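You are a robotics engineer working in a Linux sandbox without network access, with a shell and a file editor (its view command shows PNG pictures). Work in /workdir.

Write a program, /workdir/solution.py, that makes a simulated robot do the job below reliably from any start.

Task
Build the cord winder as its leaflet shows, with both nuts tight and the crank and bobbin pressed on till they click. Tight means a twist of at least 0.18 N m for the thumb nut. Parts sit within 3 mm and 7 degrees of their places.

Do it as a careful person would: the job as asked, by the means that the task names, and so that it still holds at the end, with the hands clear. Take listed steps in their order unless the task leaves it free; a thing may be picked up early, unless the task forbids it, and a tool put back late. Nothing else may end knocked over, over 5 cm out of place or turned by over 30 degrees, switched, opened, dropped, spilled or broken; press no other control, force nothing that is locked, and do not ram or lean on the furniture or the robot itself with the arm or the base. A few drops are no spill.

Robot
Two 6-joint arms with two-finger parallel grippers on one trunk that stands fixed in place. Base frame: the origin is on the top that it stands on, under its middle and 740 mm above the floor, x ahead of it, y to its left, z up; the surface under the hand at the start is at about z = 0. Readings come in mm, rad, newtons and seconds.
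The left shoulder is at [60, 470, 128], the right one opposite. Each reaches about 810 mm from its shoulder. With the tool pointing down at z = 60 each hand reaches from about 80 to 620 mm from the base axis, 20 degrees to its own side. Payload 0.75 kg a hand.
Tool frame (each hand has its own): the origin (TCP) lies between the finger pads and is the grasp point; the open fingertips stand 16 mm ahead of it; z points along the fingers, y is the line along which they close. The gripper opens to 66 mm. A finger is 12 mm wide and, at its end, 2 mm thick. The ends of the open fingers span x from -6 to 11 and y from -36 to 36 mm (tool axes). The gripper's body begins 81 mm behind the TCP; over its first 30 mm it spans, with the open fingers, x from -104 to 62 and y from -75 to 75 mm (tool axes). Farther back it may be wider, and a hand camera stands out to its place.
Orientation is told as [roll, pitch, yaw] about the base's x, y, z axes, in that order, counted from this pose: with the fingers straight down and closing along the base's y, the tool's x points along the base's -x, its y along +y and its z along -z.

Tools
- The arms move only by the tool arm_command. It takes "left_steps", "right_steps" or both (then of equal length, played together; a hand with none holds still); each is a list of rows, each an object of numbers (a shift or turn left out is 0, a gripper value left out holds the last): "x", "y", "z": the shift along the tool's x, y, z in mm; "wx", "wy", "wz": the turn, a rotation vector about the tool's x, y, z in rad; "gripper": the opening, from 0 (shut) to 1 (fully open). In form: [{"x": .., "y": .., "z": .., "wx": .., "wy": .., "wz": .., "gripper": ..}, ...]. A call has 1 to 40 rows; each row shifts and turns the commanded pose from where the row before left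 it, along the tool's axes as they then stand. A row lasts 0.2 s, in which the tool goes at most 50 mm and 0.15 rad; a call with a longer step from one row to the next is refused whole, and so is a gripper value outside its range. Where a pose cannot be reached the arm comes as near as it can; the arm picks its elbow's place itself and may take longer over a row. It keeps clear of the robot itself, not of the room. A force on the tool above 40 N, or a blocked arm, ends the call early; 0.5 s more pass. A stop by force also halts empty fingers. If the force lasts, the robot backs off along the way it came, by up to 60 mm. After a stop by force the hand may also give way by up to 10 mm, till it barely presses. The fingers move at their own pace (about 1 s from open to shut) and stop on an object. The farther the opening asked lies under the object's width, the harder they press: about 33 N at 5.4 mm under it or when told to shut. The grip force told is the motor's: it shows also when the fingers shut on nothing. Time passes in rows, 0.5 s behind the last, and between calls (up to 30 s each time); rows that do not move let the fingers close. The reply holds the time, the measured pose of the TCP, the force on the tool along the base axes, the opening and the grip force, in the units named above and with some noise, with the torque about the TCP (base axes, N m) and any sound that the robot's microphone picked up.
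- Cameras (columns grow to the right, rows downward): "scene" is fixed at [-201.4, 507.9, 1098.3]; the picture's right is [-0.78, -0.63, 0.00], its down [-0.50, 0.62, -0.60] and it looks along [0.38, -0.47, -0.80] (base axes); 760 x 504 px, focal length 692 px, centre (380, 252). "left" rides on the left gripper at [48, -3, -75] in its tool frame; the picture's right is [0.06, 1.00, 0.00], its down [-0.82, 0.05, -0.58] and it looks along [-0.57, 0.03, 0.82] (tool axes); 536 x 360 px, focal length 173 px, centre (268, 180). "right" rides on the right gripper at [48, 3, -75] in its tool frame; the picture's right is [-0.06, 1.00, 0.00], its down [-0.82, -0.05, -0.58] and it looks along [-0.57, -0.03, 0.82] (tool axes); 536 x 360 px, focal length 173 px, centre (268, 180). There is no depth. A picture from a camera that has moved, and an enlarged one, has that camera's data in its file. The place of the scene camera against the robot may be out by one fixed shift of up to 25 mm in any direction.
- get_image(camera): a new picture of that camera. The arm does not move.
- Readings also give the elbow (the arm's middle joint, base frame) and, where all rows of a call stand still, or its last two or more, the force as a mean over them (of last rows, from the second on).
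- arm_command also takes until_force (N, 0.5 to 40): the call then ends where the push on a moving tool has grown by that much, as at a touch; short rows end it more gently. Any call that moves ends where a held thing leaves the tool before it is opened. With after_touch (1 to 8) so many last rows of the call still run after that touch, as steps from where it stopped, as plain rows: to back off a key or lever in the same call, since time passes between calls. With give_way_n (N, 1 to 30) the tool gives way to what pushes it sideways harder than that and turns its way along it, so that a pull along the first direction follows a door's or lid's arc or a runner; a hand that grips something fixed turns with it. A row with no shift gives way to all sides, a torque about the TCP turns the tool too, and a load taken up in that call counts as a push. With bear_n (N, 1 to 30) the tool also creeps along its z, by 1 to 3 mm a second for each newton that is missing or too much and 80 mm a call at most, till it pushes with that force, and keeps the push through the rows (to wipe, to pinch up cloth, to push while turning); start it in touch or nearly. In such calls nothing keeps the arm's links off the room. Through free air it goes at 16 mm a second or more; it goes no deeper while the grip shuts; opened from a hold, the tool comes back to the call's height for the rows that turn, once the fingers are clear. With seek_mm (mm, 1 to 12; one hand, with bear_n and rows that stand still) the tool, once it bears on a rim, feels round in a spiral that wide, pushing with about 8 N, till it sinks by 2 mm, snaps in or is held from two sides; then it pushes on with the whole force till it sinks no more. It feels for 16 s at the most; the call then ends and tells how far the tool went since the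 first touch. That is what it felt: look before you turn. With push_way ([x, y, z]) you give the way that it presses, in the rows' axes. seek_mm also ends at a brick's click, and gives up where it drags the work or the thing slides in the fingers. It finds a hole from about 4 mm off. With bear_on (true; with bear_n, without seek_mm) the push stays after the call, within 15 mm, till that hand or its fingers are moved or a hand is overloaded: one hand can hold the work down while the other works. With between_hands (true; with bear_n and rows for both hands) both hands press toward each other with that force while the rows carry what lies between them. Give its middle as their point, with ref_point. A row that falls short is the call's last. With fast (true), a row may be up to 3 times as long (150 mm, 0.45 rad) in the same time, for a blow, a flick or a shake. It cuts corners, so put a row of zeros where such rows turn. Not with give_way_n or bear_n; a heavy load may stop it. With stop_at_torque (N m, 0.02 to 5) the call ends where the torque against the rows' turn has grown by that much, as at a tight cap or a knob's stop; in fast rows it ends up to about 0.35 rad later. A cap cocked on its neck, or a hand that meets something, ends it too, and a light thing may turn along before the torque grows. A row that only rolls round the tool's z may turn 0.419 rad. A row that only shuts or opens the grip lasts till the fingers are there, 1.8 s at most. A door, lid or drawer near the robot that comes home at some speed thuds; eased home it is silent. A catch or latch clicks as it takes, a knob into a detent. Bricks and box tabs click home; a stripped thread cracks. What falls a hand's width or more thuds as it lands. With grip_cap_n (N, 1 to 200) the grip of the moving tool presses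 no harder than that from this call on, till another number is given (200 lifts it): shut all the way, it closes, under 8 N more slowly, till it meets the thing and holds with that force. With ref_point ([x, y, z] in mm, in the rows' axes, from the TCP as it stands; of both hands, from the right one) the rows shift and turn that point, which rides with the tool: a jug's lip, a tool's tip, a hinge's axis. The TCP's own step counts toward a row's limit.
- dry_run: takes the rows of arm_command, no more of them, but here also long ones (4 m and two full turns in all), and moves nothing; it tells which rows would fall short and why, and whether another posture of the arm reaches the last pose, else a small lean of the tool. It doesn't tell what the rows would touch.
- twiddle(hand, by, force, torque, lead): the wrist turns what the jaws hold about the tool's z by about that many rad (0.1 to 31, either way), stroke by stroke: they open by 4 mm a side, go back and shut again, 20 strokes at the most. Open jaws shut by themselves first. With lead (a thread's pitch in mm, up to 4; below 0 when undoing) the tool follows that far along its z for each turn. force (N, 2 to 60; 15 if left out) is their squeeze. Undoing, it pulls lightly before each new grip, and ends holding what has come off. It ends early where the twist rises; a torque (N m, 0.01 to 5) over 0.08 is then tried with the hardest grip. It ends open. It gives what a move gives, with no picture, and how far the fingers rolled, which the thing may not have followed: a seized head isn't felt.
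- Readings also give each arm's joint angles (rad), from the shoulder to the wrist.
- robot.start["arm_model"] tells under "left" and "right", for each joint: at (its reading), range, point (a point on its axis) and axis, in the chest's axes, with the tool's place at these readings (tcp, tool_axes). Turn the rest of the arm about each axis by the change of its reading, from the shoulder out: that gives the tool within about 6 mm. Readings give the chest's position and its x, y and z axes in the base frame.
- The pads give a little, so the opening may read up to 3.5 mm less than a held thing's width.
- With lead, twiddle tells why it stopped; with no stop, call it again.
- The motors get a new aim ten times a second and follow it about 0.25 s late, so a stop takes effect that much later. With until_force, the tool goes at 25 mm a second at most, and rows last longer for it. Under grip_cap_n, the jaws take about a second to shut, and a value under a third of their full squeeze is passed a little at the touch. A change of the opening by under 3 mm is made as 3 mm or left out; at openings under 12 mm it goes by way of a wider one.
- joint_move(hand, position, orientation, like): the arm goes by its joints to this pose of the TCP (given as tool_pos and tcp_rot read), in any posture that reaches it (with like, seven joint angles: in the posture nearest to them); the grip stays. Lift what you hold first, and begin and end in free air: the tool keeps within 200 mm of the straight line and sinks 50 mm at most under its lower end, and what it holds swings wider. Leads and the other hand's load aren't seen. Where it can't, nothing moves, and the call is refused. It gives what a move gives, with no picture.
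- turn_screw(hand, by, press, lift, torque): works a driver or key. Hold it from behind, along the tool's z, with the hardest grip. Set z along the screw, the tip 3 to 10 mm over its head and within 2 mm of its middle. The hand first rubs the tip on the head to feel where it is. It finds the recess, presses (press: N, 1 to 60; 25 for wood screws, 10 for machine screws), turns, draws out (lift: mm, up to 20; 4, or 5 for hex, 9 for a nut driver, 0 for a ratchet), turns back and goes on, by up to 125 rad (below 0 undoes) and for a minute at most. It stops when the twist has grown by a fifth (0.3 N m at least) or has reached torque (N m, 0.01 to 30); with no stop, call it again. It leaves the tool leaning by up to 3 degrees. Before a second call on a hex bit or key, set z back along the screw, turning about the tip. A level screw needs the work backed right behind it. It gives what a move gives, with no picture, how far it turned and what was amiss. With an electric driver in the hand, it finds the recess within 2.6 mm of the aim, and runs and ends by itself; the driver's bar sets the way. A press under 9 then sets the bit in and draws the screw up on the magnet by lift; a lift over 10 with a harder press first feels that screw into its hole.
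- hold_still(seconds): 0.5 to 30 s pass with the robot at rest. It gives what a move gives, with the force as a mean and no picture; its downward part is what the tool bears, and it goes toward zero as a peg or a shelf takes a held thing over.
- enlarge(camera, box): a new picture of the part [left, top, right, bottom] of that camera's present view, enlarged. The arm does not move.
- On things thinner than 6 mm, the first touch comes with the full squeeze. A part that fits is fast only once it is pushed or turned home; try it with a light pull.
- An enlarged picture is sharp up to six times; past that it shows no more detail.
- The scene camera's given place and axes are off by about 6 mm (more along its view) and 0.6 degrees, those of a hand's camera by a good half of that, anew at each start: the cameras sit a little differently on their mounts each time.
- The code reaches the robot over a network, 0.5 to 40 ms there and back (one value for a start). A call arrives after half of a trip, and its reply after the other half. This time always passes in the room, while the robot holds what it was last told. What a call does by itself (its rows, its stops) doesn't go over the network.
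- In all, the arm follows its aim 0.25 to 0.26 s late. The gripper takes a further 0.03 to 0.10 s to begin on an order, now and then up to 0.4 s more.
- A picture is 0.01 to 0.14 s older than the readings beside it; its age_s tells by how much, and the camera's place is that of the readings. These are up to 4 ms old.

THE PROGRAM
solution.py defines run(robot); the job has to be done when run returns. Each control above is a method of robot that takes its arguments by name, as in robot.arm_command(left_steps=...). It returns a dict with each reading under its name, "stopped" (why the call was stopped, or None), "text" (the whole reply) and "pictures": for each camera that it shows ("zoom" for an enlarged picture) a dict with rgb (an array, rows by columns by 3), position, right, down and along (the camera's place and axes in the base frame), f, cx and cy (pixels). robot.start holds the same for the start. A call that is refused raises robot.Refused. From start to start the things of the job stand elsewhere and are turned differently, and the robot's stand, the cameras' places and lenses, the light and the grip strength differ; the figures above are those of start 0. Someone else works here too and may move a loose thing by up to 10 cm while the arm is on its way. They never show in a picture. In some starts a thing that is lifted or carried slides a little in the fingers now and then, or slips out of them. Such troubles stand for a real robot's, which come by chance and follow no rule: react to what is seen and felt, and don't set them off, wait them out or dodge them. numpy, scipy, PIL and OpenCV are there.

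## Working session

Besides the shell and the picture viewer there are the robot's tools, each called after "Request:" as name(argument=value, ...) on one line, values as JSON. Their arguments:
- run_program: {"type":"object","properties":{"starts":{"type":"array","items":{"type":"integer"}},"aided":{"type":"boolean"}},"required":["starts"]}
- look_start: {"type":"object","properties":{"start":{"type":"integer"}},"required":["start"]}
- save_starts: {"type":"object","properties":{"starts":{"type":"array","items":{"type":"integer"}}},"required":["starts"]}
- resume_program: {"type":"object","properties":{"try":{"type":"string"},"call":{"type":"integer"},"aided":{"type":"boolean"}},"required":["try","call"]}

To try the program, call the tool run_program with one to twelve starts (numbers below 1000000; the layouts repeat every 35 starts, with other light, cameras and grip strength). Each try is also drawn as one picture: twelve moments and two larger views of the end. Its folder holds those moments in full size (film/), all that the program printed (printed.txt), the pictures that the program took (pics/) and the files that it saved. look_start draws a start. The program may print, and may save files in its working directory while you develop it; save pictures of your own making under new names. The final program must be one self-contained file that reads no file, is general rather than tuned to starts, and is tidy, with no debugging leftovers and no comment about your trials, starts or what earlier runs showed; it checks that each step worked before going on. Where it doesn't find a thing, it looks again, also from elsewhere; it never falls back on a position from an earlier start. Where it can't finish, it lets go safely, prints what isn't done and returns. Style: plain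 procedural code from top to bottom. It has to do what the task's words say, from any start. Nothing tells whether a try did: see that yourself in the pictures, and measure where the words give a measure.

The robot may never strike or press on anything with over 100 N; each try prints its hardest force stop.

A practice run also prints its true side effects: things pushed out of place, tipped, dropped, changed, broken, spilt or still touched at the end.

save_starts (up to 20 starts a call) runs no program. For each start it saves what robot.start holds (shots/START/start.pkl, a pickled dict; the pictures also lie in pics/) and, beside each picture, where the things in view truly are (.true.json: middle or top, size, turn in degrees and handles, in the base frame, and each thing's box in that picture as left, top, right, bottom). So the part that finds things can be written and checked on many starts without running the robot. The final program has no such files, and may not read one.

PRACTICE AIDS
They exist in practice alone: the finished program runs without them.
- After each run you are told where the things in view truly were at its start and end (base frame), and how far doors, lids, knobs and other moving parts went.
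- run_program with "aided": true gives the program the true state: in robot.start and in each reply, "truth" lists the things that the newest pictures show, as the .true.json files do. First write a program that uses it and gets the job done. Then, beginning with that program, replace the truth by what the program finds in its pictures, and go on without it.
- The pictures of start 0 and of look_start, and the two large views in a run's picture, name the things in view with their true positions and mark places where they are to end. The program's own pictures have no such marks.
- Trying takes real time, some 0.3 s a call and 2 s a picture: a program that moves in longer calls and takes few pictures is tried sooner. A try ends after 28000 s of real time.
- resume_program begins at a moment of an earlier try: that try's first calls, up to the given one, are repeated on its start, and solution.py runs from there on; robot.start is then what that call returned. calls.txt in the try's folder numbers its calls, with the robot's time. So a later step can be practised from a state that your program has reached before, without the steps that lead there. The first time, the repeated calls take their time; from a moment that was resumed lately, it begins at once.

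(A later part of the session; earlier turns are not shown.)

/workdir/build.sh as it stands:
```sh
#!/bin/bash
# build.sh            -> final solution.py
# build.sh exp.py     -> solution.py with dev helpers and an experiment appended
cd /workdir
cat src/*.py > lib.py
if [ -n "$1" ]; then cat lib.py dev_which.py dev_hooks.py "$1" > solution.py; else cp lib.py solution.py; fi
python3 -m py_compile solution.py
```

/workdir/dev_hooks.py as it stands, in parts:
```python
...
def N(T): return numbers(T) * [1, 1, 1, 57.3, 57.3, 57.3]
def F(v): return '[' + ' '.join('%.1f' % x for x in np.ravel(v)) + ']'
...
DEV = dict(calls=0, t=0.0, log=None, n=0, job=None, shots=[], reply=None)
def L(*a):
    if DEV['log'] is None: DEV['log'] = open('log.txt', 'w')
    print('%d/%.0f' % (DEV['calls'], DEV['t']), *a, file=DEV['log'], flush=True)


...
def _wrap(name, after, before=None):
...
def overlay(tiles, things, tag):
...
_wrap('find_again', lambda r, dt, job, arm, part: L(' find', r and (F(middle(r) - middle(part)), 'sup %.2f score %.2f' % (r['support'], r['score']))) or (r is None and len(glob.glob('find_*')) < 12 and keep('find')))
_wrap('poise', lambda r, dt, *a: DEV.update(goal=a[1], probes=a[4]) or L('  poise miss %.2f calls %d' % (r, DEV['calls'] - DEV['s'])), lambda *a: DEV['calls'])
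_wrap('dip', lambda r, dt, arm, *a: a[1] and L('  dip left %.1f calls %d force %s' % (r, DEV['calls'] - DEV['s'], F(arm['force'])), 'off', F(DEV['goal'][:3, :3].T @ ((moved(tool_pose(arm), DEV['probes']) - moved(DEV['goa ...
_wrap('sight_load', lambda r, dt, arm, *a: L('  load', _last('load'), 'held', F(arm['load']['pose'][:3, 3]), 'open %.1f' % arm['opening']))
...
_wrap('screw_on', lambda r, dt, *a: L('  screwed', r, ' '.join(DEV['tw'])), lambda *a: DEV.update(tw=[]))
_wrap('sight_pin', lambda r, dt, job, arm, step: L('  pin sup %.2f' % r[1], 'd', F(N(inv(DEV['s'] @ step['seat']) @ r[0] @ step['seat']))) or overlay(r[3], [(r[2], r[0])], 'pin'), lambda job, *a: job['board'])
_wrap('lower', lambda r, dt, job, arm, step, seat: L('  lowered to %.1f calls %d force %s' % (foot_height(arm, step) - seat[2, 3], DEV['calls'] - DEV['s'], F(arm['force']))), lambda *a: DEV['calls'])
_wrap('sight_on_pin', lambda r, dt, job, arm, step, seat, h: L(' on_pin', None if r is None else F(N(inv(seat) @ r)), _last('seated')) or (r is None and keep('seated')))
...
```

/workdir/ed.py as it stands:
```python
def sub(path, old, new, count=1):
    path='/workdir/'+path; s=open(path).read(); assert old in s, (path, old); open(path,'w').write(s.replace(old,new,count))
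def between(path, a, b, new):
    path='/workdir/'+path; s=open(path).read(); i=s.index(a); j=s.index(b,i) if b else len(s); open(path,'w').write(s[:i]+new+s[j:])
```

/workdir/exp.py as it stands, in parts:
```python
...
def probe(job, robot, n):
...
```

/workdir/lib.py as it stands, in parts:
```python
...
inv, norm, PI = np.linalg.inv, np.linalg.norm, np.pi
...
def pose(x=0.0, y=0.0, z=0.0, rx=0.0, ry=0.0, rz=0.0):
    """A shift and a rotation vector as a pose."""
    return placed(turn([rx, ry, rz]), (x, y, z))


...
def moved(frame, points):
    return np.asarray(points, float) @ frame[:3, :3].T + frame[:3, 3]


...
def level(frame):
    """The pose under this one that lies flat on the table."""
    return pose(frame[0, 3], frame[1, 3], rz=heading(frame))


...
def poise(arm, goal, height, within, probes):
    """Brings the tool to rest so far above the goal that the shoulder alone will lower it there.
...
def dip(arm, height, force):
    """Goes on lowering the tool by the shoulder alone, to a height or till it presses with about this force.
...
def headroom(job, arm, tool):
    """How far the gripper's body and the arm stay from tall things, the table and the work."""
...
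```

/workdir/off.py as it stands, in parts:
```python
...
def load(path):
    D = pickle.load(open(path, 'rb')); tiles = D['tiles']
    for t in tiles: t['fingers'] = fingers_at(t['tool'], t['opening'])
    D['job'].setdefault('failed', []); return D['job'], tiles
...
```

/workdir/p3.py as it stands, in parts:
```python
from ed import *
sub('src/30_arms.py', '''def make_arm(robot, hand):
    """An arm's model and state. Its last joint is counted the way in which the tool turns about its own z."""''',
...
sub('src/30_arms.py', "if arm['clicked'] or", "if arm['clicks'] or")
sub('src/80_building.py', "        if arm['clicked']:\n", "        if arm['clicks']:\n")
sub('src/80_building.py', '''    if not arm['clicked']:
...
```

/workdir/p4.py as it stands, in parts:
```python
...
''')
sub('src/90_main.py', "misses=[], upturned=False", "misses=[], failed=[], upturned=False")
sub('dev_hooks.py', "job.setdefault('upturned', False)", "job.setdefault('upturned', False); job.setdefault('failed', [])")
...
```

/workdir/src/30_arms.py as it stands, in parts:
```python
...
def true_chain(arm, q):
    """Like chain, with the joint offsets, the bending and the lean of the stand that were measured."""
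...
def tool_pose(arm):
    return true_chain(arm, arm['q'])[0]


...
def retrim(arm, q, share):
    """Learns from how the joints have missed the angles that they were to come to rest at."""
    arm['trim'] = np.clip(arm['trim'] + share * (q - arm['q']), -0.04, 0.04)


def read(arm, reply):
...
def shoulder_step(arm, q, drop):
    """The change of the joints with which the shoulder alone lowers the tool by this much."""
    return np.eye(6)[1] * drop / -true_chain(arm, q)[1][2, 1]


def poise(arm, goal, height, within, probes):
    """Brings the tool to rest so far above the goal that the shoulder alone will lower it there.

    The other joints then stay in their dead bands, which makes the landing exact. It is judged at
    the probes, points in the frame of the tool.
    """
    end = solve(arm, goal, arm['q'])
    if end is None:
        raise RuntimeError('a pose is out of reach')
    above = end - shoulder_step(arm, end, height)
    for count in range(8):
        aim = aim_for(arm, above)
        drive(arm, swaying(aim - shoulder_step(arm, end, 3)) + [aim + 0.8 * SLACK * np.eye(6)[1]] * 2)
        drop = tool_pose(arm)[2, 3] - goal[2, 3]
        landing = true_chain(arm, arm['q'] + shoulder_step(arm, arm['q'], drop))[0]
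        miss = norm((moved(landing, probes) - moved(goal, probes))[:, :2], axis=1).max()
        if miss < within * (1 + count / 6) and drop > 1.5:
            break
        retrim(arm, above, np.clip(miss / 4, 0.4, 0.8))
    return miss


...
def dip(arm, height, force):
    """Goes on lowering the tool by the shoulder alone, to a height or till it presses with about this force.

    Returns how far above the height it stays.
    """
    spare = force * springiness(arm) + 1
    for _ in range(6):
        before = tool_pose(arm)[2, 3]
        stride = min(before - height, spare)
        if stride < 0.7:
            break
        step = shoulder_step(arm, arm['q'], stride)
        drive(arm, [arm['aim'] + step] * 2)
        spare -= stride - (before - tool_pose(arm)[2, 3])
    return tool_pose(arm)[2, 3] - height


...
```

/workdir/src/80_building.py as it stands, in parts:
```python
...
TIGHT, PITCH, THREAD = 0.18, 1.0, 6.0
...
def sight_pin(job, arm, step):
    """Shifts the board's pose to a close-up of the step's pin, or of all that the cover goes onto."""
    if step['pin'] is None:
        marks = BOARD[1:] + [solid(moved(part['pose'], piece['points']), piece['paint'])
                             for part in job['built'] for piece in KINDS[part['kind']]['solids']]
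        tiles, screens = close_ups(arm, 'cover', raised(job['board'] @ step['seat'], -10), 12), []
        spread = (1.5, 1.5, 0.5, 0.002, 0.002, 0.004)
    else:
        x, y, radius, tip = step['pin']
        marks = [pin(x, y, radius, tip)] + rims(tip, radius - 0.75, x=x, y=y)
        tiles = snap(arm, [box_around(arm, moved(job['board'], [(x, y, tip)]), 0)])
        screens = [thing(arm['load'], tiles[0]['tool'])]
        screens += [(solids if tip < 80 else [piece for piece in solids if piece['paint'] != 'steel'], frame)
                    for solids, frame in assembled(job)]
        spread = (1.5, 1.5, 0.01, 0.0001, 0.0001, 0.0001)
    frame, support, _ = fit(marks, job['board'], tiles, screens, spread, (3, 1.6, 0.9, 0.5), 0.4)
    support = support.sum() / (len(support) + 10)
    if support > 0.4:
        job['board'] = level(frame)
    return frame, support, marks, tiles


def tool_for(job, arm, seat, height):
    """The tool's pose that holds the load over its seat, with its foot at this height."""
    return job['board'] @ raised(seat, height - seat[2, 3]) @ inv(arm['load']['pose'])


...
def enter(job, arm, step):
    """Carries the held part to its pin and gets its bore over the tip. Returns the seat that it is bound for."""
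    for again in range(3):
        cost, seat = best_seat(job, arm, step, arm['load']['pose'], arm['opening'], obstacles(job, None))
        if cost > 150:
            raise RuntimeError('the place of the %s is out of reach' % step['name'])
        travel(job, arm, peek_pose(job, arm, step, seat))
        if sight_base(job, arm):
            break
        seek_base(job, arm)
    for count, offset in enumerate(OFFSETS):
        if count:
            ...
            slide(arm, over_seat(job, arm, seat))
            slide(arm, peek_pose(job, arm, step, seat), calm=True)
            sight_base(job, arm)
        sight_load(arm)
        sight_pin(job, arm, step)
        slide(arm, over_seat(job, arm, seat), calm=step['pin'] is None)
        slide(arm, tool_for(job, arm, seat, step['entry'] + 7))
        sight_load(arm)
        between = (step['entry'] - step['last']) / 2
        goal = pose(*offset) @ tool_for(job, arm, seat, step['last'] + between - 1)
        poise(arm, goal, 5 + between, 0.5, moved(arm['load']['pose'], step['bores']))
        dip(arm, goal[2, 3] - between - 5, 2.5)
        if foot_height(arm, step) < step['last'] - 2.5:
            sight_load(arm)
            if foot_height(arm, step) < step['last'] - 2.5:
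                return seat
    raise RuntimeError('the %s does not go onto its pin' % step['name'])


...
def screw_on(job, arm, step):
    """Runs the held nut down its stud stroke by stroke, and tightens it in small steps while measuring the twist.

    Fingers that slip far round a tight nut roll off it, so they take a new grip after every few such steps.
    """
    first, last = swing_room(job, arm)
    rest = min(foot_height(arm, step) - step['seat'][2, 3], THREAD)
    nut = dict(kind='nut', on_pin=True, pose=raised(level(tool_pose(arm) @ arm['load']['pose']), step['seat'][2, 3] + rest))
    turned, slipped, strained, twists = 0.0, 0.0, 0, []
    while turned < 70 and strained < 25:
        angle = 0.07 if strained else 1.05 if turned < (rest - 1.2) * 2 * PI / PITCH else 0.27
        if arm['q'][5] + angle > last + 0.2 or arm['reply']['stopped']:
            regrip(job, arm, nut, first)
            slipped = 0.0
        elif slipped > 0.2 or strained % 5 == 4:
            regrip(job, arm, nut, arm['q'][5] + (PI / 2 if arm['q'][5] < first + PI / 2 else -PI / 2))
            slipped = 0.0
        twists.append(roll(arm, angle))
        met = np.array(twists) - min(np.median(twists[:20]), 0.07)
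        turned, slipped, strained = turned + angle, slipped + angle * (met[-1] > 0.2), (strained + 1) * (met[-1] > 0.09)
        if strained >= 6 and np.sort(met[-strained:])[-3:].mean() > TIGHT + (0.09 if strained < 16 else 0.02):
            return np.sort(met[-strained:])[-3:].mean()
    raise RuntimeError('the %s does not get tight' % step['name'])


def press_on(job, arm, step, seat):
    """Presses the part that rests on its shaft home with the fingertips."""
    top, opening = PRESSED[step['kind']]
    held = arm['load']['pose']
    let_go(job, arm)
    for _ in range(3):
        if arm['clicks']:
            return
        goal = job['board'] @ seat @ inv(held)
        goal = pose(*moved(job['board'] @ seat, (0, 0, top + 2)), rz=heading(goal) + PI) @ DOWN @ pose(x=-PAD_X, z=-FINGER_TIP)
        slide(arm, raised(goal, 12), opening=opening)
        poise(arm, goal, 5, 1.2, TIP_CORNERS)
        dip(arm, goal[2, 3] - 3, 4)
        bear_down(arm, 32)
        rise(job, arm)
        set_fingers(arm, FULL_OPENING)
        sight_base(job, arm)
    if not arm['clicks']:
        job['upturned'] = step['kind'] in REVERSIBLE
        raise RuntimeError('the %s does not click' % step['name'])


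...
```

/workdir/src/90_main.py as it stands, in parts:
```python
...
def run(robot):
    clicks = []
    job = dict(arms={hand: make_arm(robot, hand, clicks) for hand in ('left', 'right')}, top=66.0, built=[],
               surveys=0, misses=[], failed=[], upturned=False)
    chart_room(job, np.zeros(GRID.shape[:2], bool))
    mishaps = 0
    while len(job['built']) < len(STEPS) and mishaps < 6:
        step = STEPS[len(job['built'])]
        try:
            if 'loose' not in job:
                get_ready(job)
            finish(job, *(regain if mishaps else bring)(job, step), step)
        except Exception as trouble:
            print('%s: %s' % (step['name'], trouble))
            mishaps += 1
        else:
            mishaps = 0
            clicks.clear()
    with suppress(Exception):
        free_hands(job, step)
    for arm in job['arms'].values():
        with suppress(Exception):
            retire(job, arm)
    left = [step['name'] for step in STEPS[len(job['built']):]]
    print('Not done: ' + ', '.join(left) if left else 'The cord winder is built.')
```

```bash
cd /workdir && cat > t42.py <<'E'
from off import *
import re
rows=[]
for s in 0,5:
    D=pickle.load(open('runs/041_start%d/probe.pkl'%s,'rb')); job=D['job']
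    for hand,goal,text in D['out']:
        arm=job['arms'][hand]
        rows.append((hand,goal,text,headroom(job,arm,goal),arm))
print(rows[0][2][:400]); 
bad=[r for r in rows if 'body' in r[2]]
print(len(rows),len(bad)); print(bad[0][2][:600])
import collections
print(collections.Counter(re.sub(r'[-\d.]+','#',r[2])[:110] for r in rows).most_common(8))
E
python3 t42.py
```

```text
every row is in reach
280 3
left hand would fall short: row 5 (row 5: the arm would meet the robot's body; short by 20.0 mm and 0.0 rad; no clear posture reaches the last pose from here; it does with the tool turned by [-0.349, -0.017, 0.384] rad about the base axes)
[('every row is in reach', 223), ('right hand would fall short: row # (row #: the arm would meet the other arm; short by # mm and # rad; another ', 27), ('left hand would fall short: row # (row #: joint # at its end (# is at the shoulder); short by # mm and # rad; ', 11), ('right hand would fall short: row #, # (row #: the arm would meet the other arm; short by # mm and # rad; anoth', 6), ('right hand would fall short: row # (row #: joint # at its end (# is at the shoulder); short by # mm and # rad;', 5), ('right hand would fall short: row # (row #: the arm would meet the other arm; short by # mm and # rad; no clear', 5), ("left hand would fall short: row # (row #: the arm would meet the robot's body; short by # mm and # rad; no cle", 2), ("right hand would fall short: row # (row #: the arm would meet the robot's body; short by # mm and # rad; no cl", 1)]
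```

```bash
cd /workdir && cat >> t42.py <<'E'
def info(hand,goal,h):
    c=moved(goal,[(0,0,-200),(0,0,-260),(0,0,-320)])
    return '%s pos %s z-axis %s x-axis %s head %.0f wrist r %s'%(hand[0],F(goal[:3,3]),goal[:3,2].round(1),goal[:3,0].round(1),h,F(norm(c[:,:2],axis=1)))
for r in bad: print(info(r[0],r[1],r[3]), re.search(r'short by \S+',r[2]).group(0))
ok=sorted([r for r in rows if r[2].startswith('every')],key=lambda r:r[3])
for r in ok[:8]: print('ok',info(r[0],r[1],r[3]))
for f in '038_start3/err_811_1',:
    job,t=load('runs/%s.pkl'%f); arm=job['arms'][t[0]['hand']]
    print(info(arm['hand'],t[0]['tool'],headroom(job,arm,t[0]['tool'])))
    print(F(t[0]['q']))
E
python3 t42.py | tail -13
```

```text
l pos [39.7 67.0 40.0] z-axis [-0.7 -0.1 -0.7] x-axis [-0.7 -0.1  0.8] head 5 wrist r [206.1 249.5 293.3] short by 20.0
l pos [167.4 31.2 20.0] z-axis [ 0.5  0.2 -0.8] x-axis [0.7 0.4 0.6] head -15 wrist r [67.7 47.4 46.8] short by 22.0
r pos [45.7 -91.5 20.0] z-axis [ 0.  0. -1.] x-axis [-0.9 -0.4 -0. ] head -8 wrist r [102.3 102.3 102.3] short by 7.0
ok l pos [104.8 66.1 100.0] z-axis [ 0.5 -0.2 -0.8] x-axis [-0.8  0.3 -0.6] head -15 wrist r [112.9 130.1 153.0]
ok l pos [70.7 121.6 20.0] z-axis [-0.8 -0.  -0.7] x-axis [-0.7 -0.   0.8] head -15 wrist r [253.5 293.9 335.5]
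ok l pos [138.3 31.7 20.0] z-axis [-0.5 -0.6 -0.7] x-axis [-0.4 -0.5  0.8] head -15 wrist r [275.0 317.9 361.3]
ok l pos [77.7 41.4 20.0] z-axis [-0.7  0.1 -0.7] x-axis [-0.7  0.1  0.8] head -15 wrist r [228.3 272.5 316.9]
ok l pos [109.9 -84.6 20.0] z-axis [-0.4 -0.7 -0.7] x-axis [-0.3 -0.6  0.8] head -15 wrist r [188.2 221.5 258.4]
ok r pos [155.3 -68.6 20.0] z-axis [-0.8 -0.  -0.7] x-axis [-0.7 -0.   0.8] head -15 wrist r [313.1 357.2 401.5]
ok r pos [173.7 -79.6 20.0] z-axis [-0.7  0.2 -0.7] x-axis [-0.6  0.2  0.8] head -15 wrist r [339.8 384.7 429.6]
ok r pos [114.4 88.3 20.0] z-axis [-0.5  0.6 -0.7] x-axis [-0.4  0.5  0.8] head -15 wrist r [212.7 247.7 285.6]
l pos [79.9 26.0 111.3] z-axis [ 0.5 -0.6 -0.6] x-axis [ 0.4 -0.5  0.8] head -31 wrist r [142.1 182.1 224.2]
[1.8 0.1 2.1 -1.2 0.7 1.3]
```

```bash
cd /workdir && cat > p5.py <<'E'
from ed import *
sub('src/80_building.py', "    for again in range(3):\n", "    for _ in range(3):\n")
sub('src/80_building.py', '''    support = support.sum() / (len(support) + 10)
    if support > 0.4:
        job['board'] = level(frame)
    return frame, support, marks, tiles
''', '''    if support.sum() / (len(support) + 10) > 0.4:
        job['board'] = level(frame)
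''')
sub('src/80_building.py', '''        if strained >= 6 and np.sort(met[-strained:])[-3:].mean() > TIGHT + (0.09 if strained < 16 else 0.02):
            return np.sort(met[-strained:])[-3:].mean()
''', '''        twist = np.sort(met[-strained:])[-3:].mean()
        if strained >= 6 and twist > TIGHT + (0.09 if strained < 16 else 0.02):
            print('%s: tight at %.2f N m' % (step['name'], twist))
            return
''')
sub('src/30_arms.py', '''        retrim(arm, above, np.clip(miss / 4, 0.4, 0.8))
    return miss
''', '''        retrim(arm, above, np.clip(miss / 4, 0.4, 0.8))
''')
sub('src/30_arms.py', '''    """Goes on lowering the tool by the shoulder alone, to a height or till it presses with about this force.

    Returns how far above the height it stays.
    """''', '''    """Goes on lowering the tool by the shoulder alone, to a height or till it presses with about this force."""''')
sub('src/30_arms.py', '''        spare -= stride - (before - tool_pose(arm)[2, 3])
    return tool_pose(arm)[2, 3] - height
''', '''        spare -= stride - (before - tool_pose(arm)[2, 3])
''')
sub('src/90_main.py', '''        else:
            mishaps = 0
''', '''        else:
            print('%s: in place' % step['name'])
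            mishaps = 0
''')
sub('dev_hooks.py', "_wrap('poise', lambda r, dt, *a: DEV.update(goal=a[1], probes=a[4]) or L('  poise miss %.2f calls %d' % (r, DEV['calls'] - DEV['s']))",
 '''def _miss(arm, goal, probes):
    landing = true_chain(arm, arm['q'] + shoulder_step(arm, arm['q'], tool_pose(arm)[2, 3] - goal[2, 3]))[0]
    return norm((moved(landing, probes) - moved(goal, probes))[:, :2], axis=1).max()
_wrap('poise', lambda r, dt, *a: DEV.update(goal=a[1], probes=a[4]) or L('  poise miss %.2f calls %d' % (_miss(a[0], a[1], a[4]), DEV['calls'] - DEV['s']))''')
sub('dev_hooks.py', "L('  dip left %.1f calls %d force %s' % (r,", "L('  dip left %.1f calls %d force %s' % (tool_pose(arm)[2, 3] - a[0],")
between('dev_hooks.py', "_wrap('sight_pin'", "_wrap('lower'", '''_wrap('fit', lambda r, dt, solids, guess, tiles, *a, **k: DEV.update(rawfit=(r[0], r[1].sum() / (len(r[1]) + 10), solids, tiles)))
_wrap('sight_pin', lambda r, dt, job, arm, step: L('  pin sup %.2f' % DEV['rawfit'][1], 'd', F(N(inv(DEV['s'] @ step['seat']) @ DEV['rawfit'][0] @ step['seat']))) or overlay(DEV['rawfit'][3], [(DEV['rawfit'][2], DEV['rawfit'][0])], 'pin'), lambda job, *a: job['board'])
''')
E
python3 p5.py && ./build.sh full.py && cat full.py && python3 - <<'E'
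import glob,re
for f in sorted(glob.glob('/workdir/runs/03[3-6]_*/log.txt')):
    t=open(f).read()
    if 'choose cover' not in t: continue
    s=t[t.index('choose cover'):]
    s=s[:s.index('DONE cover')] if 'DONE cover' in s else s
    print(f.split('/')[3], 'tries',s.count('pin sup'),'|',' '.join(re.findall(r'entered cover (\w)\w+ off (\[.*?\]) tilt (\S+)',s)[0]) if 'entered cover' in s else '', '|', re.findall(r'lowered to (\S+) calls (\d+)',s), re.findall(r'!! \w+ (.{20})',s))
E
```

```text
def run(robot):
    main_run(Counted(robot))
033_start0 tries 1 | r [-0.1 1.0 -0.0 0.3] 0.9 | [('0.7', '1')] ['the cover catches on']
033_start1 tries 1 | r [-0.3 -0.5 -0.3 -0.7] 0.7 | [('-0.1', '2')] []
033_start5 tries 2 | r [0.5 1.0 0.5 1.2] 1.0 | [('0.4', '2')] []
033_start6 tries 1 | r [0.4 0.1 0.3 0.2] 0.7 | [('0.7', '6')] []
033_start7 tries 1 | r [0.6 0.5 0.6 0.6] 0.9 | [('0.3', '2')] []
033_start8 tries 1 | r [0.7 0.5 0.7 0.8] 1.0 | [('0.3', '2')] []
034_start10 tries 2 | r [0.2 1.1 0.2 1.3] 0.8 | [('1.2', '3')] []
034_start11 tries 4 | r [0.5 0.9 0.5 0.9] 1.1 | [('-0.0', '2')] []
034_start13 tries 1 | r [-0.3 -0.7 -0.3 -0.8] 0.9 | [('0.6', '3')] []
034_start8 tries 5 | r [0.7 0.7 0.7 0.8] 1.0 | [('0.4', '1')] []
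034_start9 tries 1 | r [0.5 0.2 0.5 0.9] 1.0 | [('0.5', '2')] []
035_start10 tries 1 | r [1.2 0.7 1.2 1.3] 1.2 | [('0.2', '2')] ['the right arm was st']
035_start11 tries 1 | r [1.0 1.0 1.0 0.6] 0.9 | [('0.2', '2')] []
035_start12 tries 1 | r [-0.5 -0.9 -0.5 -1.1] 1.0 | [('0.4', '2')] []
035_start14 tries 1 | r [0.7 -0.3 0.7 0.1] 1.1 | [('0.5', '2')] ['the cover catches on']
035_start15 tries 2 | r [0.4 0.0 0.4 0.1] 0.6 | [('0.3', '3')] []
035_start16 tries 1 | r [-0.4 -0.6 -0.4 -0.7] 0.8 | [('1.1', '3')] []
036_start17 tries 2 | r [0.3 0.6 0.3 0.7] 0.9 | [('0.9', '3')] []
036_start19 tries 1 | r [0.0 -0.8 0.0 -0.7] 0.9 | [('0.4', '2')] []
036_start2 tries 3 | r [0.8 0.3 0.8 0.2] 1.0 | [('0.5', '0')] ['the cover catches on']
036_start4 tries 1 | r [0.2 1.3 0.2 1.0] 0.9 | [('0.0', '2')] []
```

```bash
cd /workdir && for d in 034_start8 034_start11; do echo == $d; sed -n '/choose cover/,/DONE cover/p' runs/$d/log.txt | cut -d' ' -f2- | cut -c1-130 | tail -n +6 | head -42; done
```

```text
== 034_start8
  load sup 0.75 d [-0.1 0.3 0.4 0.2 -0.1 -0.0] held [2.1 0.0 11.8] open 39.0
  base True 0.84/0.53 d [0.2 0.3 -0.1]
  load sup 0.77 d [-0.0 -0.0 0.1 -0.1 0.0 -0.0] held [2.1 0.1 11.7] open 39.0
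  pin sup 0.64 d [-0.0 0.0 -0.9 -0.1 0.2 0.0]
  load sup 0.77 d [-0.0 -0.0 0.0 -0.0 -0.0 -0.0] held [2.2 0.1 11.7] open 39.0
  poise miss 0.79 calls 6
  dip left -0.6 calls 5 force [-4.1 -7.3 -0.8] off [0.8 1.0 
  load sup 0.67 d [0.0 0.3 0.2 3.8 -0.1 -0.1] held [1.9 0.1 11.5] open 39.0
  base True 0.83/0.49 d [-0.0 -0.2 0.0]
  load sup 0.77 d [0.0 0.0 0.0 0.0 -0.1 -0.0] held [1.9 0.1 11.5] open 39.0
  pin sup 0.48 d [0.0 0.5 -0.8 0.0 0.1 0.9]
  load sup 0.77 d [-0.0 0.0 0.0 -0.0 -0.0 0.0] held [1.9 0.1 11.4] open 39.0
  poise miss 0.47 calls 2
  dip left 11.9 calls 2 force [-5.1 -9.8 7.2] off [-1.7 0.4 
  base True 0.81/0.42 d [0.6 -0.9 -0.9]
  load sup 0.77 d [0.0 0.0 0.0 0.5 -0.1 -0.0] held [1.9 0.1 11.4] open 39.0
  pin sup 0.48 d [-0.8 0.4 -0.5 0.0 0.1 0.4]
  load sup 0.75 d [0.0 0.0 -0.0 0.0 -0.0 0.0] held [1.8 0.1 11.5] open 39.0
  poise miss 0.69 calls 4
  dip left 12.5 calls 2 force [-5.1 -8.3 4.8] off [-2.1 0.2 
  base True 0.83/0.50 d [0.2 -0.5 -0.5]
  load sup 0.76 d [0.0 0.0 0.0 0.0 0.0 -0.0] held [1.8 0.1 11.4] open 39.0
  pin sup 0.43 d [-0.0 0.7 -0.6 0.1 -0.0 0.6]
  load sup 0.77 d [-0.0 -0.0 0.0 0.0 0.0 -0.0] held [1.9 0.1 11.4] open 39.0
  poise miss 0.38 calls 2
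  dip left 12.2 calls 3 force [-4.1 -6.5 4.6] off [-0.8 0.6 
  base True 0.83/0.47 d [0.1 -1.2 -0.6]
  load sup 0.77 d [0.0 0.0 -0.0 0.1 -0.0 -0.0] held [1.8 0.1 11.4] open 39.0
  pin sup 0.39 d [-0.0 0.6 -0.5 0.0 -0.1 0.4]
  load sup 0.77 d [0.0 -0.0 0.0 -0.0 0.0 -0.0] held [1.9 0.1 11.4] open 39.0
  poise miss 0.95 calls 7
  dip left -1.5 calls 4 force [-2.0 -6.4 0.1] off [1.5 0.2
  load sup 0.72 d [0.0 0.0 -0.1 0.0 -0.0 -0.0] held [1.8 0.1 11.5] open 39.0
  entered cover right off [0.7 0.7 0.7 0.8] tilt 1.0
  lowered to 0.4 calls 1 force [-1.7 -2.5 -1.4]
 on_pin [-0.3 -0.7 -0.2 -0.0 -0.2 0.0] sup 0.82 d [-0.7 0.3 -0.2 -0.2 0.0 0.0]
DONE cover cpu 79
== 034_start11
  load sup 0.74 d [0.2 -0.3 0.1 -0.0 0.2 0.0] held [1.7 -0.1 10.7] open 38.9
  base True 0.84/0.55 d [-0.2 -0.5 0.0]
  load sup 0.76 d [-0.0 -0.0 0.2 -0.1 0.1 -0.0] held [1.7 -0.1 10.5] open 38.9
  pin sup 0.59 d [-0.0 0.2 0.5 -0.1 -0.3 0.1]
  load sup 0.78 d [-0.0 -0.0 0.0 0.0 -0.1 0.0] held [1.8 -0.1 10.5] open 38.9
  poise miss 0.20 calls 3
  dip left 12.5 calls 3 force [-1.3 -2.3 6.4] off [-1.6 -0.3
  base True 0.83/0.55 d [0.2 0.1 -0.1]
  load sup 0.77 d [0.0 0.0 -0.0 0.0 0.0 -0.0] held [1.7 -0.1 10.5] open 38.9
  pin sup 0.53 d [-0.6 0.2 -0.9 -0.2 0.0 0.0]
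  load sup 0.78 d [-0.0 -0.0 0.0 0.0 -0.0 0.0] held [1.7 -0.1 10.5] open 38.9
  poise miss 0.64 calls 4
  dip left 12.5 calls 2 force [-2.6 -3.2 6.1] off [-2.0 -0.8
  base True 0.83/0.52 d [0.6 -0.2 -0.0]
  load sup 0.77 d [0.0 0.0 0.0 0.0 0.0 0.0] held [1.7 -0.1 10.5] open 38.9
  pin sup 0.41 d [-0.6 0.4 -1.1 0.0 -0.0 0.2]
  load sup 0.78 d [-0.0 -0.0 -0.0 0.0 -0.0 0.0] held [1.7 -0.1 10.5] open 38.9
  poise miss 0.48 calls 4
  dip left 12.6 calls 2 force [-4.2 -4.9 6.6] off [-1.1 -0.5
  base True 0.83/0.56 d [0.4 -0.4 -0.2]
  load sup 0.76 d [0.0 0.0 0.0 0.0 0.0 0.0] held [1.7 -0.1 10.5] open 38.9
  pin sup 0.36 d [-0.2 0.2 -0.3 -0.1 -0.1 0.1]
  load sup 0.77 d [-0.0 -0.0 -0.0 0.0 -0.1 0.0] held [1.8 -0.1 10.5] open 38.9
  poise miss 0.68 calls 5
  dip left -1.0 calls 4 force [-4.3 -4.9 0.1] off [0.5 1.8 
  load sup 0.72 d [0.0 0.0 -0.0 -0.0 -0.0 0.0] held [1.8 -0.1 10.6] open 38.9
  entered cover right off [0.5 0.9 0.5 0.9] tilt 1.1
  lowered to -0.0 calls 2 force [0.7 2.1 -0.1]
 on_pin [-0.1 0.6 0.1 0.4 -0.1 0.1] sup 0.81 d [0.6 0.1 0.1 -0.1 -0.4 0.1]
DONE cover cpu 76
```

```bash
cd /workdir && cat > p6.py <<'E'
from ed import *
sub('src/80_building.py', '''        between = (step['entry'] - step['last']) / 2
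        goal = pose(*offset) @ tool_for(job, arm, seat, step['last'] + between - 1)
        poise(arm, goal, 5 + between, 0.5, moved(arm['load']['pose'], step['bores']))
        dip(arm, goal[2, 3] - between - 5, 2.5)
''', '''        goal = pose(*offset) @ tool_for(job, arm, seat, step['entry'] - 1)
        poise(arm, goal, 5, 0.5, moved(arm['load']['pose'], step['bores']))
        dip(arm, tool_for(job, arm, seat, step['last'] - 6)[2, 3], 2.5)
''')
E
python3 p6.py && ./build.sh full.py && cat digest.py | head -40
```

```text
import sys,re,glob
for d in sorted(glob.glob('runs/%s_start*'%sys.argv[1]), key=lambda d:int(d.split('start')[1])):
    if len(sys.argv)>2 and d.split('start')[1] not in sys.argv[2:]: continue
    print('==',d); out=[]; tries=0; cur=''; last=None
    for l in open(d+'/log.txt'):
        t,_,r=l.rstrip().partition(' '); r=r.strip()
        if r.startswith('cal'): out.append(r[:110]+'\n')
        if r.startswith('choose'):
            m=re.search(r'(left|right) lean (-?\d+) (\w+)',r); cur+=m[1][0].upper()+(str(abs(int(m[2]))) if abs(int(m[2])) else '')+('>' if m[3]=='relay' else '')
        if r.startswith('find None'): cur+='?'
        if r.startswith('pin sup'): tries+=1; s=float(r.split()[2]); cur+='(pin%.2f)'%s if s<0.42 else ''
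        if r.startswith('load'):
            v=[float(x) for x in re.search(r'd \[(.*?)\]',r)[1].split()]
            if max(map(abs,v[:3]))>1.5 or max(map(abs,v[3:]))>3.5: cur+='(slid %s)'%' '.join('%.0f'%x for x in v)
        if r.startswith('screwed'): cur+='(%.2f)'%float(r.split()[1])
        if r.startswith('pressed'): cur+='(%s)'%(re.findall(r' ([-\d.]+)\]\d',r)[-2:][0] if 'True' in r else 'noclick')
        if r.startswith('!!'): cur+=' [%s %s] '%(t,r[3:].replace('the commanded pose is now the measured one','')[:90])
        if r.startswith('>>') and 'snap' not in r and 'left the tool' not in r and 'so far' not in r:
            k=r[15:50]
            if k!=last: cur+=' {%s %s} '%(t,r[15:75])
            last=k
        if r.startswith('DONE'):
            out.append('%s:%s%s'%(''.join(w[:3] for w in r.split()[1:-2][:2]).replace('busfor','b'),cur,'x%d'%tries if tries>1 else '')); cur=''; tries=0
    print(' '.join(out),'|',cur[:600],'x%d'%tries, t)
```

Request:
run_program(starts=[35,36,37,38,39,40,41,42,52,53,54,50])

```text
start 35: the simulator could not run this start; take another

start 36: the program ran to its end; ended at 2262 s after 1277 calls; force stops 1, the hardest at 40 N; side effects: none; picture: runs/042_start36/film.png
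truly, at the start (base frame, mm): winder base middle [278.0, -64.0, 33.0], turned -91.0 degrees; white bush middle [325.0, -339.0, 4.0], turned 144.0 degrees; white bush middle [146.0, -36.0, 4.0], turned -32.0 degrees; white bush middle [465.0, -349.0, 4.0], turned -167.0 degrees; large gear middle [93.0, 212.0, 27.0], turned 128.0 degrees; medium gear middle [241.0, 259.0, 9.0], turned -44.0 degrees; small gear middle [98.0, 82.0, 28.0], turned 174.0 degrees; black pillar middle [118.0, -212.0, 13.0], turned -91.0 degrees; black pillar middle [182.0, 13.0, 13.0], turned -135.0 degrees; gear cover middle [411.0, -46.0, 15.0], turned -98.0 degrees; cord spool middle [144.0, -132.0, 25.0], turned -59.0 degrees; cord guide middle [288.0, 122.0, 28.0], turned 149.0 degrees; thumb nut middle [214.0, -311.0, 7.0], turned -128.0 degrees; thumb nut middle [405.0, -194.0, 7.0], turned -55.0 degrees; crank middle [372.0, 197.0, 10.0], turned 121.0 degrees; empty bobbin middle [276.0, -258.0, 15.0], turned -8.0 degrees
truly, at the end (base frame, mm): winder base middle [212.0, -280.0, 54.0], turned -129.0 degrees; white bush middle [252.0, -231.0, 52.0], turned -152.0 degrees; white bush middle [194.0, -304.0, 41.0], turned 13.0 degrees; large gear middle [106.0, -226.0, 27.0], turned -86.0 degrees; medium gear middle [214.0, -276.0, 58.0], turned 45.0 degrees; small gear middle [189.0, -305.0, 72.0], turned 64.0 degrees; black pillar middle [167.0, -336.0, 45.0], turned 138.0 degrees; black pillar middle [285.0, -189.0, 68.0], turned 91.0 degrees; gear cover middle [244.0, -300.0, 47.0], turned -135.0 degrees; cord spool middle [144.0, -132.0, 25.0], turned -59.0 degrees; cord guide middle [288.0, 122.0, 28.0], turned 149.0 degrees; thumb nut middle [405.0, -194.0, 7.0],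 turned -55.0 degrees; crank middle [372.0, 197.0, 10.0], turned 121.0 degrees; pink peg bar middle [286.0, 374.0, 13.0], turned -92.0 degrees; pink peg bar middle [236.0, 378.0, 13.0], turned -87.0 degrees; yellow peg bar middle [336.0, 378.0, 13.0], turned 91.0 degrees
bush for the large gear: in place
bush for the medium gear: in place
bush for the small gear: in place
large gear: in place
medium gear: in place
small gear: in place
first pillar: in place
second pillar: in place
cover: the right arm was stopped in row 9 (right hand): the held thing left the tool; the commanded pose is now the measured one
cover: no cover is found where a hand can get at it
cover: no cover is found where a hand can get at it
cover: the right arm was stopped in row 1 (right hand): the force on the tool passed its limit at 40 N (the readings are from after the stop); the commanded pose is now the measured one
cover: no cover is found where a hand can get at it
cover: the fingers have missed the cover
Not done: cover, first thumb nut, second thumb nut, bobbin, crank, cord guide, cord spool

start 37: the program ran to its end; ended at 2211 s after 1416 calls; force stops 0; side effects: none; picture: runs/042_start37/film.png
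truly, at the start (base frame, mm): winder base middle [284.0, -79.0, 33.0], turned 86.0 degrees; white bush middle [64.0, -330.0, 4.0], turned -68.0 degrees; white bush middle [69.0, -129.0, 4.0], turned 162.0 degrees; white bush middle [394.0, -274.0, 4.0], turned -113.0 degrees; large gear middle [255.0, 254.0, 27.0], turned -5.0 degrees; medium gear middle [322.0, 117.0, 9.0], turned -89.0 degrees; small gear middle [448.0, 153.0, 28.0], turned 24.0 degrees; black pillar middle [90.0, -292.0, 13.0], turned -150.0 degrees; black pillar middle [329.0, -438.0, 13.0], turned -58.0 degrees; gear cover middle [409.0, -79.0, 15.0], turned -87.0 degrees; cord spool middle [255.0, -264.0, 25.0], turned 95.0 degrees; cord guide middle [264.0, 166.0, 28.0], turned -69.0 degrees; thumb nut middle [178.0, -108.0, 7.0], turned -108.0 degrees; thumb nut middle [156.0, -334.0, 7.0], turned -126.0 degrees; crank middle [203.0, 134.0, 10.0], turned -20.0 degrees; empty bobbin middle [372.0, -364.0, 15.0], turned 176.0 degrees
truly, at the end (base frame, mm): winder base middle [280.0, -81.0, 33.0], turned 86.0 degrees; white bush middle [280.0, -86.0, 24.0], turned 35.0 degrees; large gear middle [276.0, -144.0, 55.0], turned 41.0 degrees; medium gear middle [280.0, -87.0, 37.0], turned 35.0 degrees; small gear middle [283.0, -50.0, 56.0], turned -97.0 degrees; black pillar middle [272.0, -199.0, 33.0], turned 25.0 degrees; gear cover middle [279.0, -104.0, 49.0], turned 86.0 degrees; cord spool middle [254.0, 31.0, 45.0], turned -176.0 degrees; cord guide middle [326.0, 25.0, 48.0], turned 85.0 degrees; thumb nut middle [272.0, -199.0, 58.0], turned 13.0 degrees; thumb nut middle [285.0, -9.0, 58.0], turned 177.0 degrees; crank middle [277.0, -126.0, 88.0], turned 86.0 degrees;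 empty bobbin middle [283.0, -50.0, 70.0], turned -96.0 degrees; pink peg bar middle [286.0, 374.0, 13.0], turned -92.0 degrees; pink peg bar middle [236.0, 378.0, 13.0], turned -87.0 degrees; yellow peg bar middle [336.0, 378.0, 13.0], turned 91.0 degrees
bush for the large gear: in place
bush for the medium gear: in place
bush for the small gear: in place
large gear: in place
medium gear: in place
small gear: in place
first pillar: in place
second pillar: in place
cover: the right arm was stopped in row 8 (right hand): the held thing left the tool; the commanded pose is now the measured one
cover: in place
first thumb nut: tight at 0.28 N m
first thumb nut: in place
second thumb nut: tight at 0.28 N m
second thumb nut: in place
bobbin: in place
crank: in place
cord guide: in place
cord spool: in place
The cord winder is built.

start 38: the simulator could not run this start; take another

start 39: the simulator could not run this start; take another

start 40: the simulator could not run this start; take another

start 41: the simulator could not run this start; take another

start 42: the program ran to its end; ended at 2151 s after 1361 calls; force stops 0; side effects: none; picture: runs/042_start42/film.png
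truly, at the start (base frame, mm): winder base middle [267.0, -66.0, 33.0], turned -96.0 degrees; white bush middle [117.0, -179.0, 4.0], turned -39.0 degrees; white bush middle [402.0, -285.0, 4.0], turned -39.0 degrees; white bush middle [324.0, -267.0, 4.0], turned 168.0 degrees; large gear middle [134.0, 187.0, 27.0], turned -52.0 degrees; medium gear middle [412.0, 56.0, 9.0], turned 28.0 degrees; small gear middle [352.0, 177.0, 28.0], turned 123.0 degrees; black pillar middle [152.0, -95.0, 13.0], turned -83.0 degrees; black pillar middle [316.0, -379.0, 13.0], turned 120.0 degrees; gear cover middle [405.0, -113.0, 15.0], turned -86.0 degrees; cord spool middle [113.0, -304.0, 25.0], turned 17.0 degrees; cord guide middle [409.0, 167.0, 28.0], turned 88.0 degrees; thumb nut middle [178.0, -256.0, 7.0], turned 173.0 degrees; thumb nut middle [224.0, -448.0, 7.0], turned 9.0 degrees; crank middle [290.0, 263.0, 10.0], turned 44.0 degrees; empty bobbin middle [368.0, -348.0, 15.0], turned 92.0 degrees
truly, at the end (base frame, mm): winder base middle [265.0, -63.0, 33.0], turned -97.0 degrees; white bush middle [261.0, -94.0, 24.0], turned -165.0 degrees; white bush middle [274.0, -1.0, 24.0], turned 147.0 degrees; large gear middle [274.0, -1.0, 55.0], turned 23.0 degrees; medium gear middle [266.0, -58.0, 37.0], turned -71.0 degrees; small gear middle [261.0, -94.0, 56.0], turned -23.0 degrees; black pillar middle [281.0, 53.0, 33.0], turned -147.0 degrees; black pillar middle [256.0, -134.0, 33.0], turned 37.0 degrees; gear cover middle [268.0, -40.0, 49.0], turned -98.0 degrees; cord spool middle [286.0, -177.0, 45.0], turned -98.0 degrees; cord guide middle [214.0, -168.0, 48.0], turned -97.0 degrees; thumb nut middle [281.0, 54.0, 58.0], turned 111.0 degrees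; thumb nut middle [256.0, -135.0, 58.0], turned -115.0 degrees; crank middle [271.0, -19.0, 88.0], turned -97.0 degrees; empty bobbin middle [261.0, -94.0, 70.0], turned -6.0 degrees; pink peg bar middle [286.0, 374.0, 13.0], turned -92.0 degrees
bush for the large gear: in place
bush for the medium gear: in place
bush for the small gear: in place
large gear: in place
medium gear: in place
small gear: in place
first pillar: in place
second pillar: in place
cover: in place
first thumb nut: tight at 0.34 N m
first thumb nut: in place
second thumb nut: tight at 0.30 N m
second thumb nut: in place
bobbin: in place
crank: in place
cord guide: in place
cord spool: in place
The cord winder is built.

start 52: the simulator could not run this start; take another

start 53: the program ran to its end; ended at 2458 s after 1504 calls; force stops 0; side effects: none; picture: runs/042_start53/film.png
truly, at the start (base frame, mm): winder base middle [321.0, -130.0, 33.0], turned -90.0 degrees; white bush middle [296.0, -423.0, 4.0], turned -129.0 degrees; white bush middle [257.0, -348.0, 4.0], turned 141.0 degrees; white bush middle [61.0, -223.0, 4.0], turned -155.0 degrees; large gear middle [200.0, -74.0, 27.0], turned 88.0 degrees; medium gear middle [84.0, -7.0, 9.0], turned 95.0 degrees; small gear middle [403.0, 149.0, 28.0], turned -70.0 degrees; black pillar middle [82.0, -290.0, 13.0], turned -88.0 degrees; black pillar middle [425.0, -38.0, 13.0], turned 72.0 degrees; gear cover middle [480.0, -121.0, 15.0], turned -90.0 degrees; cord spool middle [180.0, -163.0, 25.0], turned 138.0 degrees; cord guide middle [508.0, 182.0, 28.0], turned -115.0 degrees; thumb nut middle [549.0, -440.0, 7.0], turned -89.0 degrees; thumb nut middle [353.0, -459.0, 7.0], turned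 -135.0 degrees; crank middle [402.0, 59.0, 10.0], turned -175.0 degrees; empty bobbin middle [322.0, -359.0, 15.0], turned -44.0 degrees
truly, at the end (base frame, mm): winder base middle [318.0, -129.0, 33.0], turned -90.0 degrees; large gear middle [318.0, -66.0, 55.0], turned -15.0 degrees; medium gear middle [318.0, -124.0, 37.0], turned 13.0 degrees; small gear middle [318.0, -160.0, 56.0], turned 17.0 degrees; black pillar middle [318.0, -201.0, 33.0], turned 106.0 degrees; black pillar middle [318.0, -11.0, 33.0], turned 92.0 degrees; gear cover middle [319.0, -106.0, 49.0], turned -90.0 degrees; cord spool middle [353.0, -239.0, 45.0], turned 51.0 degrees; cord guide middle [281.0, -239.0, 48.0], turned 91.0 degrees; thumb nut middle [318.0, -201.0, 58.0], turned 4.0 degrees; thumb nut middle [318.0, -11.0, 58.0], turned -63.0 degrees; crank middle [318.0, -84.0, 88.0], turned -90.0 degrees; empty bobbin middle [318.0, -160.0, 70.0], turned -134.0 degrees; pink peg bar middle [286.0, 328.0, 13.0], turned -87.0 degrees; pink peg bar middle [336.0, 324.0, 13.0], turned -92.0 degrees; yellow peg bar middle [386.0, 328.0, 13.0], turned 91.0 degrees
bush for the large gear: in place
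bush for the medium gear: in place
bush for the small gear: in place
large gear: in place
medium gear: in place
small gear: in place
first pillar: in place
second pillar: in place
cover: in place
first thumb nut: tight at 0.31 N m
first thumb nut: in place
second thumb nut: the nut does not sit in the fingers as it should
second thumb nut: tight at 0.29 N m
second thumb nut: in place
bobbin: in place
crank: in place
cord guide: in place
cord spool: in place
The cord winder is built.

start 54: the simulator could not run this start; take another

start 50: the simulator could not run this start; take another
```

```bash
cd /workdir; ls -d runs/042*; for s in 35 38 50; do ls runs/042_start$s 2>/dev/null | wc -l; tail -2 runs/042_start$s/log.txt 2>/dev/null | cut -c1-150; done; df -h /workdir | tail -1; du -sh runs; free -m | head -2; python3 digest.py 042 36 37 42 53 | cut -c1-900
```

```text
runs/042_start35
runs/042_start36
runs/042_start37
runs/042_start38
runs/042_start39
runs/042_start40
runs/042_start41
runs/042_start42
runs/042_start50
runs/042_start52
runs/042_start53
runs/042_start54
3
3
3
/dev/vda        252G   11G   71G  13% /
8.9G	runs
               total        used        free      shared  buff/cache   available
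Mem:            3984         401        2975          13         860        3582
== runs/042_start36
cal [0.6 0.3 0.2 0.5 0.6 0.6 0.7 0.3 0.2 0.3 0.3 0.2] mounts 0.86 0.85
 b:R b:R b:R11x2 largea:L medgea:L11x2 smagea:R firpil:L(pin0.41) secpil:R | R11 [571/1017 drive the right arm was stopped in row 9 (right hand): the held thing left the tool; ]  [744/1286 choose no cover is found where a hand can get at it]  [912/1586 choose no cover is found where a hand can get at it] R {1007/1793 stopped in row 1 (right hand): the force on the tool passed }  [1007/1793 drive the right arm was stopped in row 1 (right hand): the force on the tool passed its li]  [1175/2052 choose no cover is found where a hand can get at it] R11 [1267/2241 grip the fingers have missed the cover]  x0 1267/2241
== runs/042_start37Traceback (most recent call last):
  File "/workdir/digest.py", line 15, in <module>
    if r.startswith('screwed'): cur+='(%.2f)'%float(r.split()[1])
                                              ~~~~~^^^^^^^^^^^^^^
ValueError: could not convert string to float: 'None'
```

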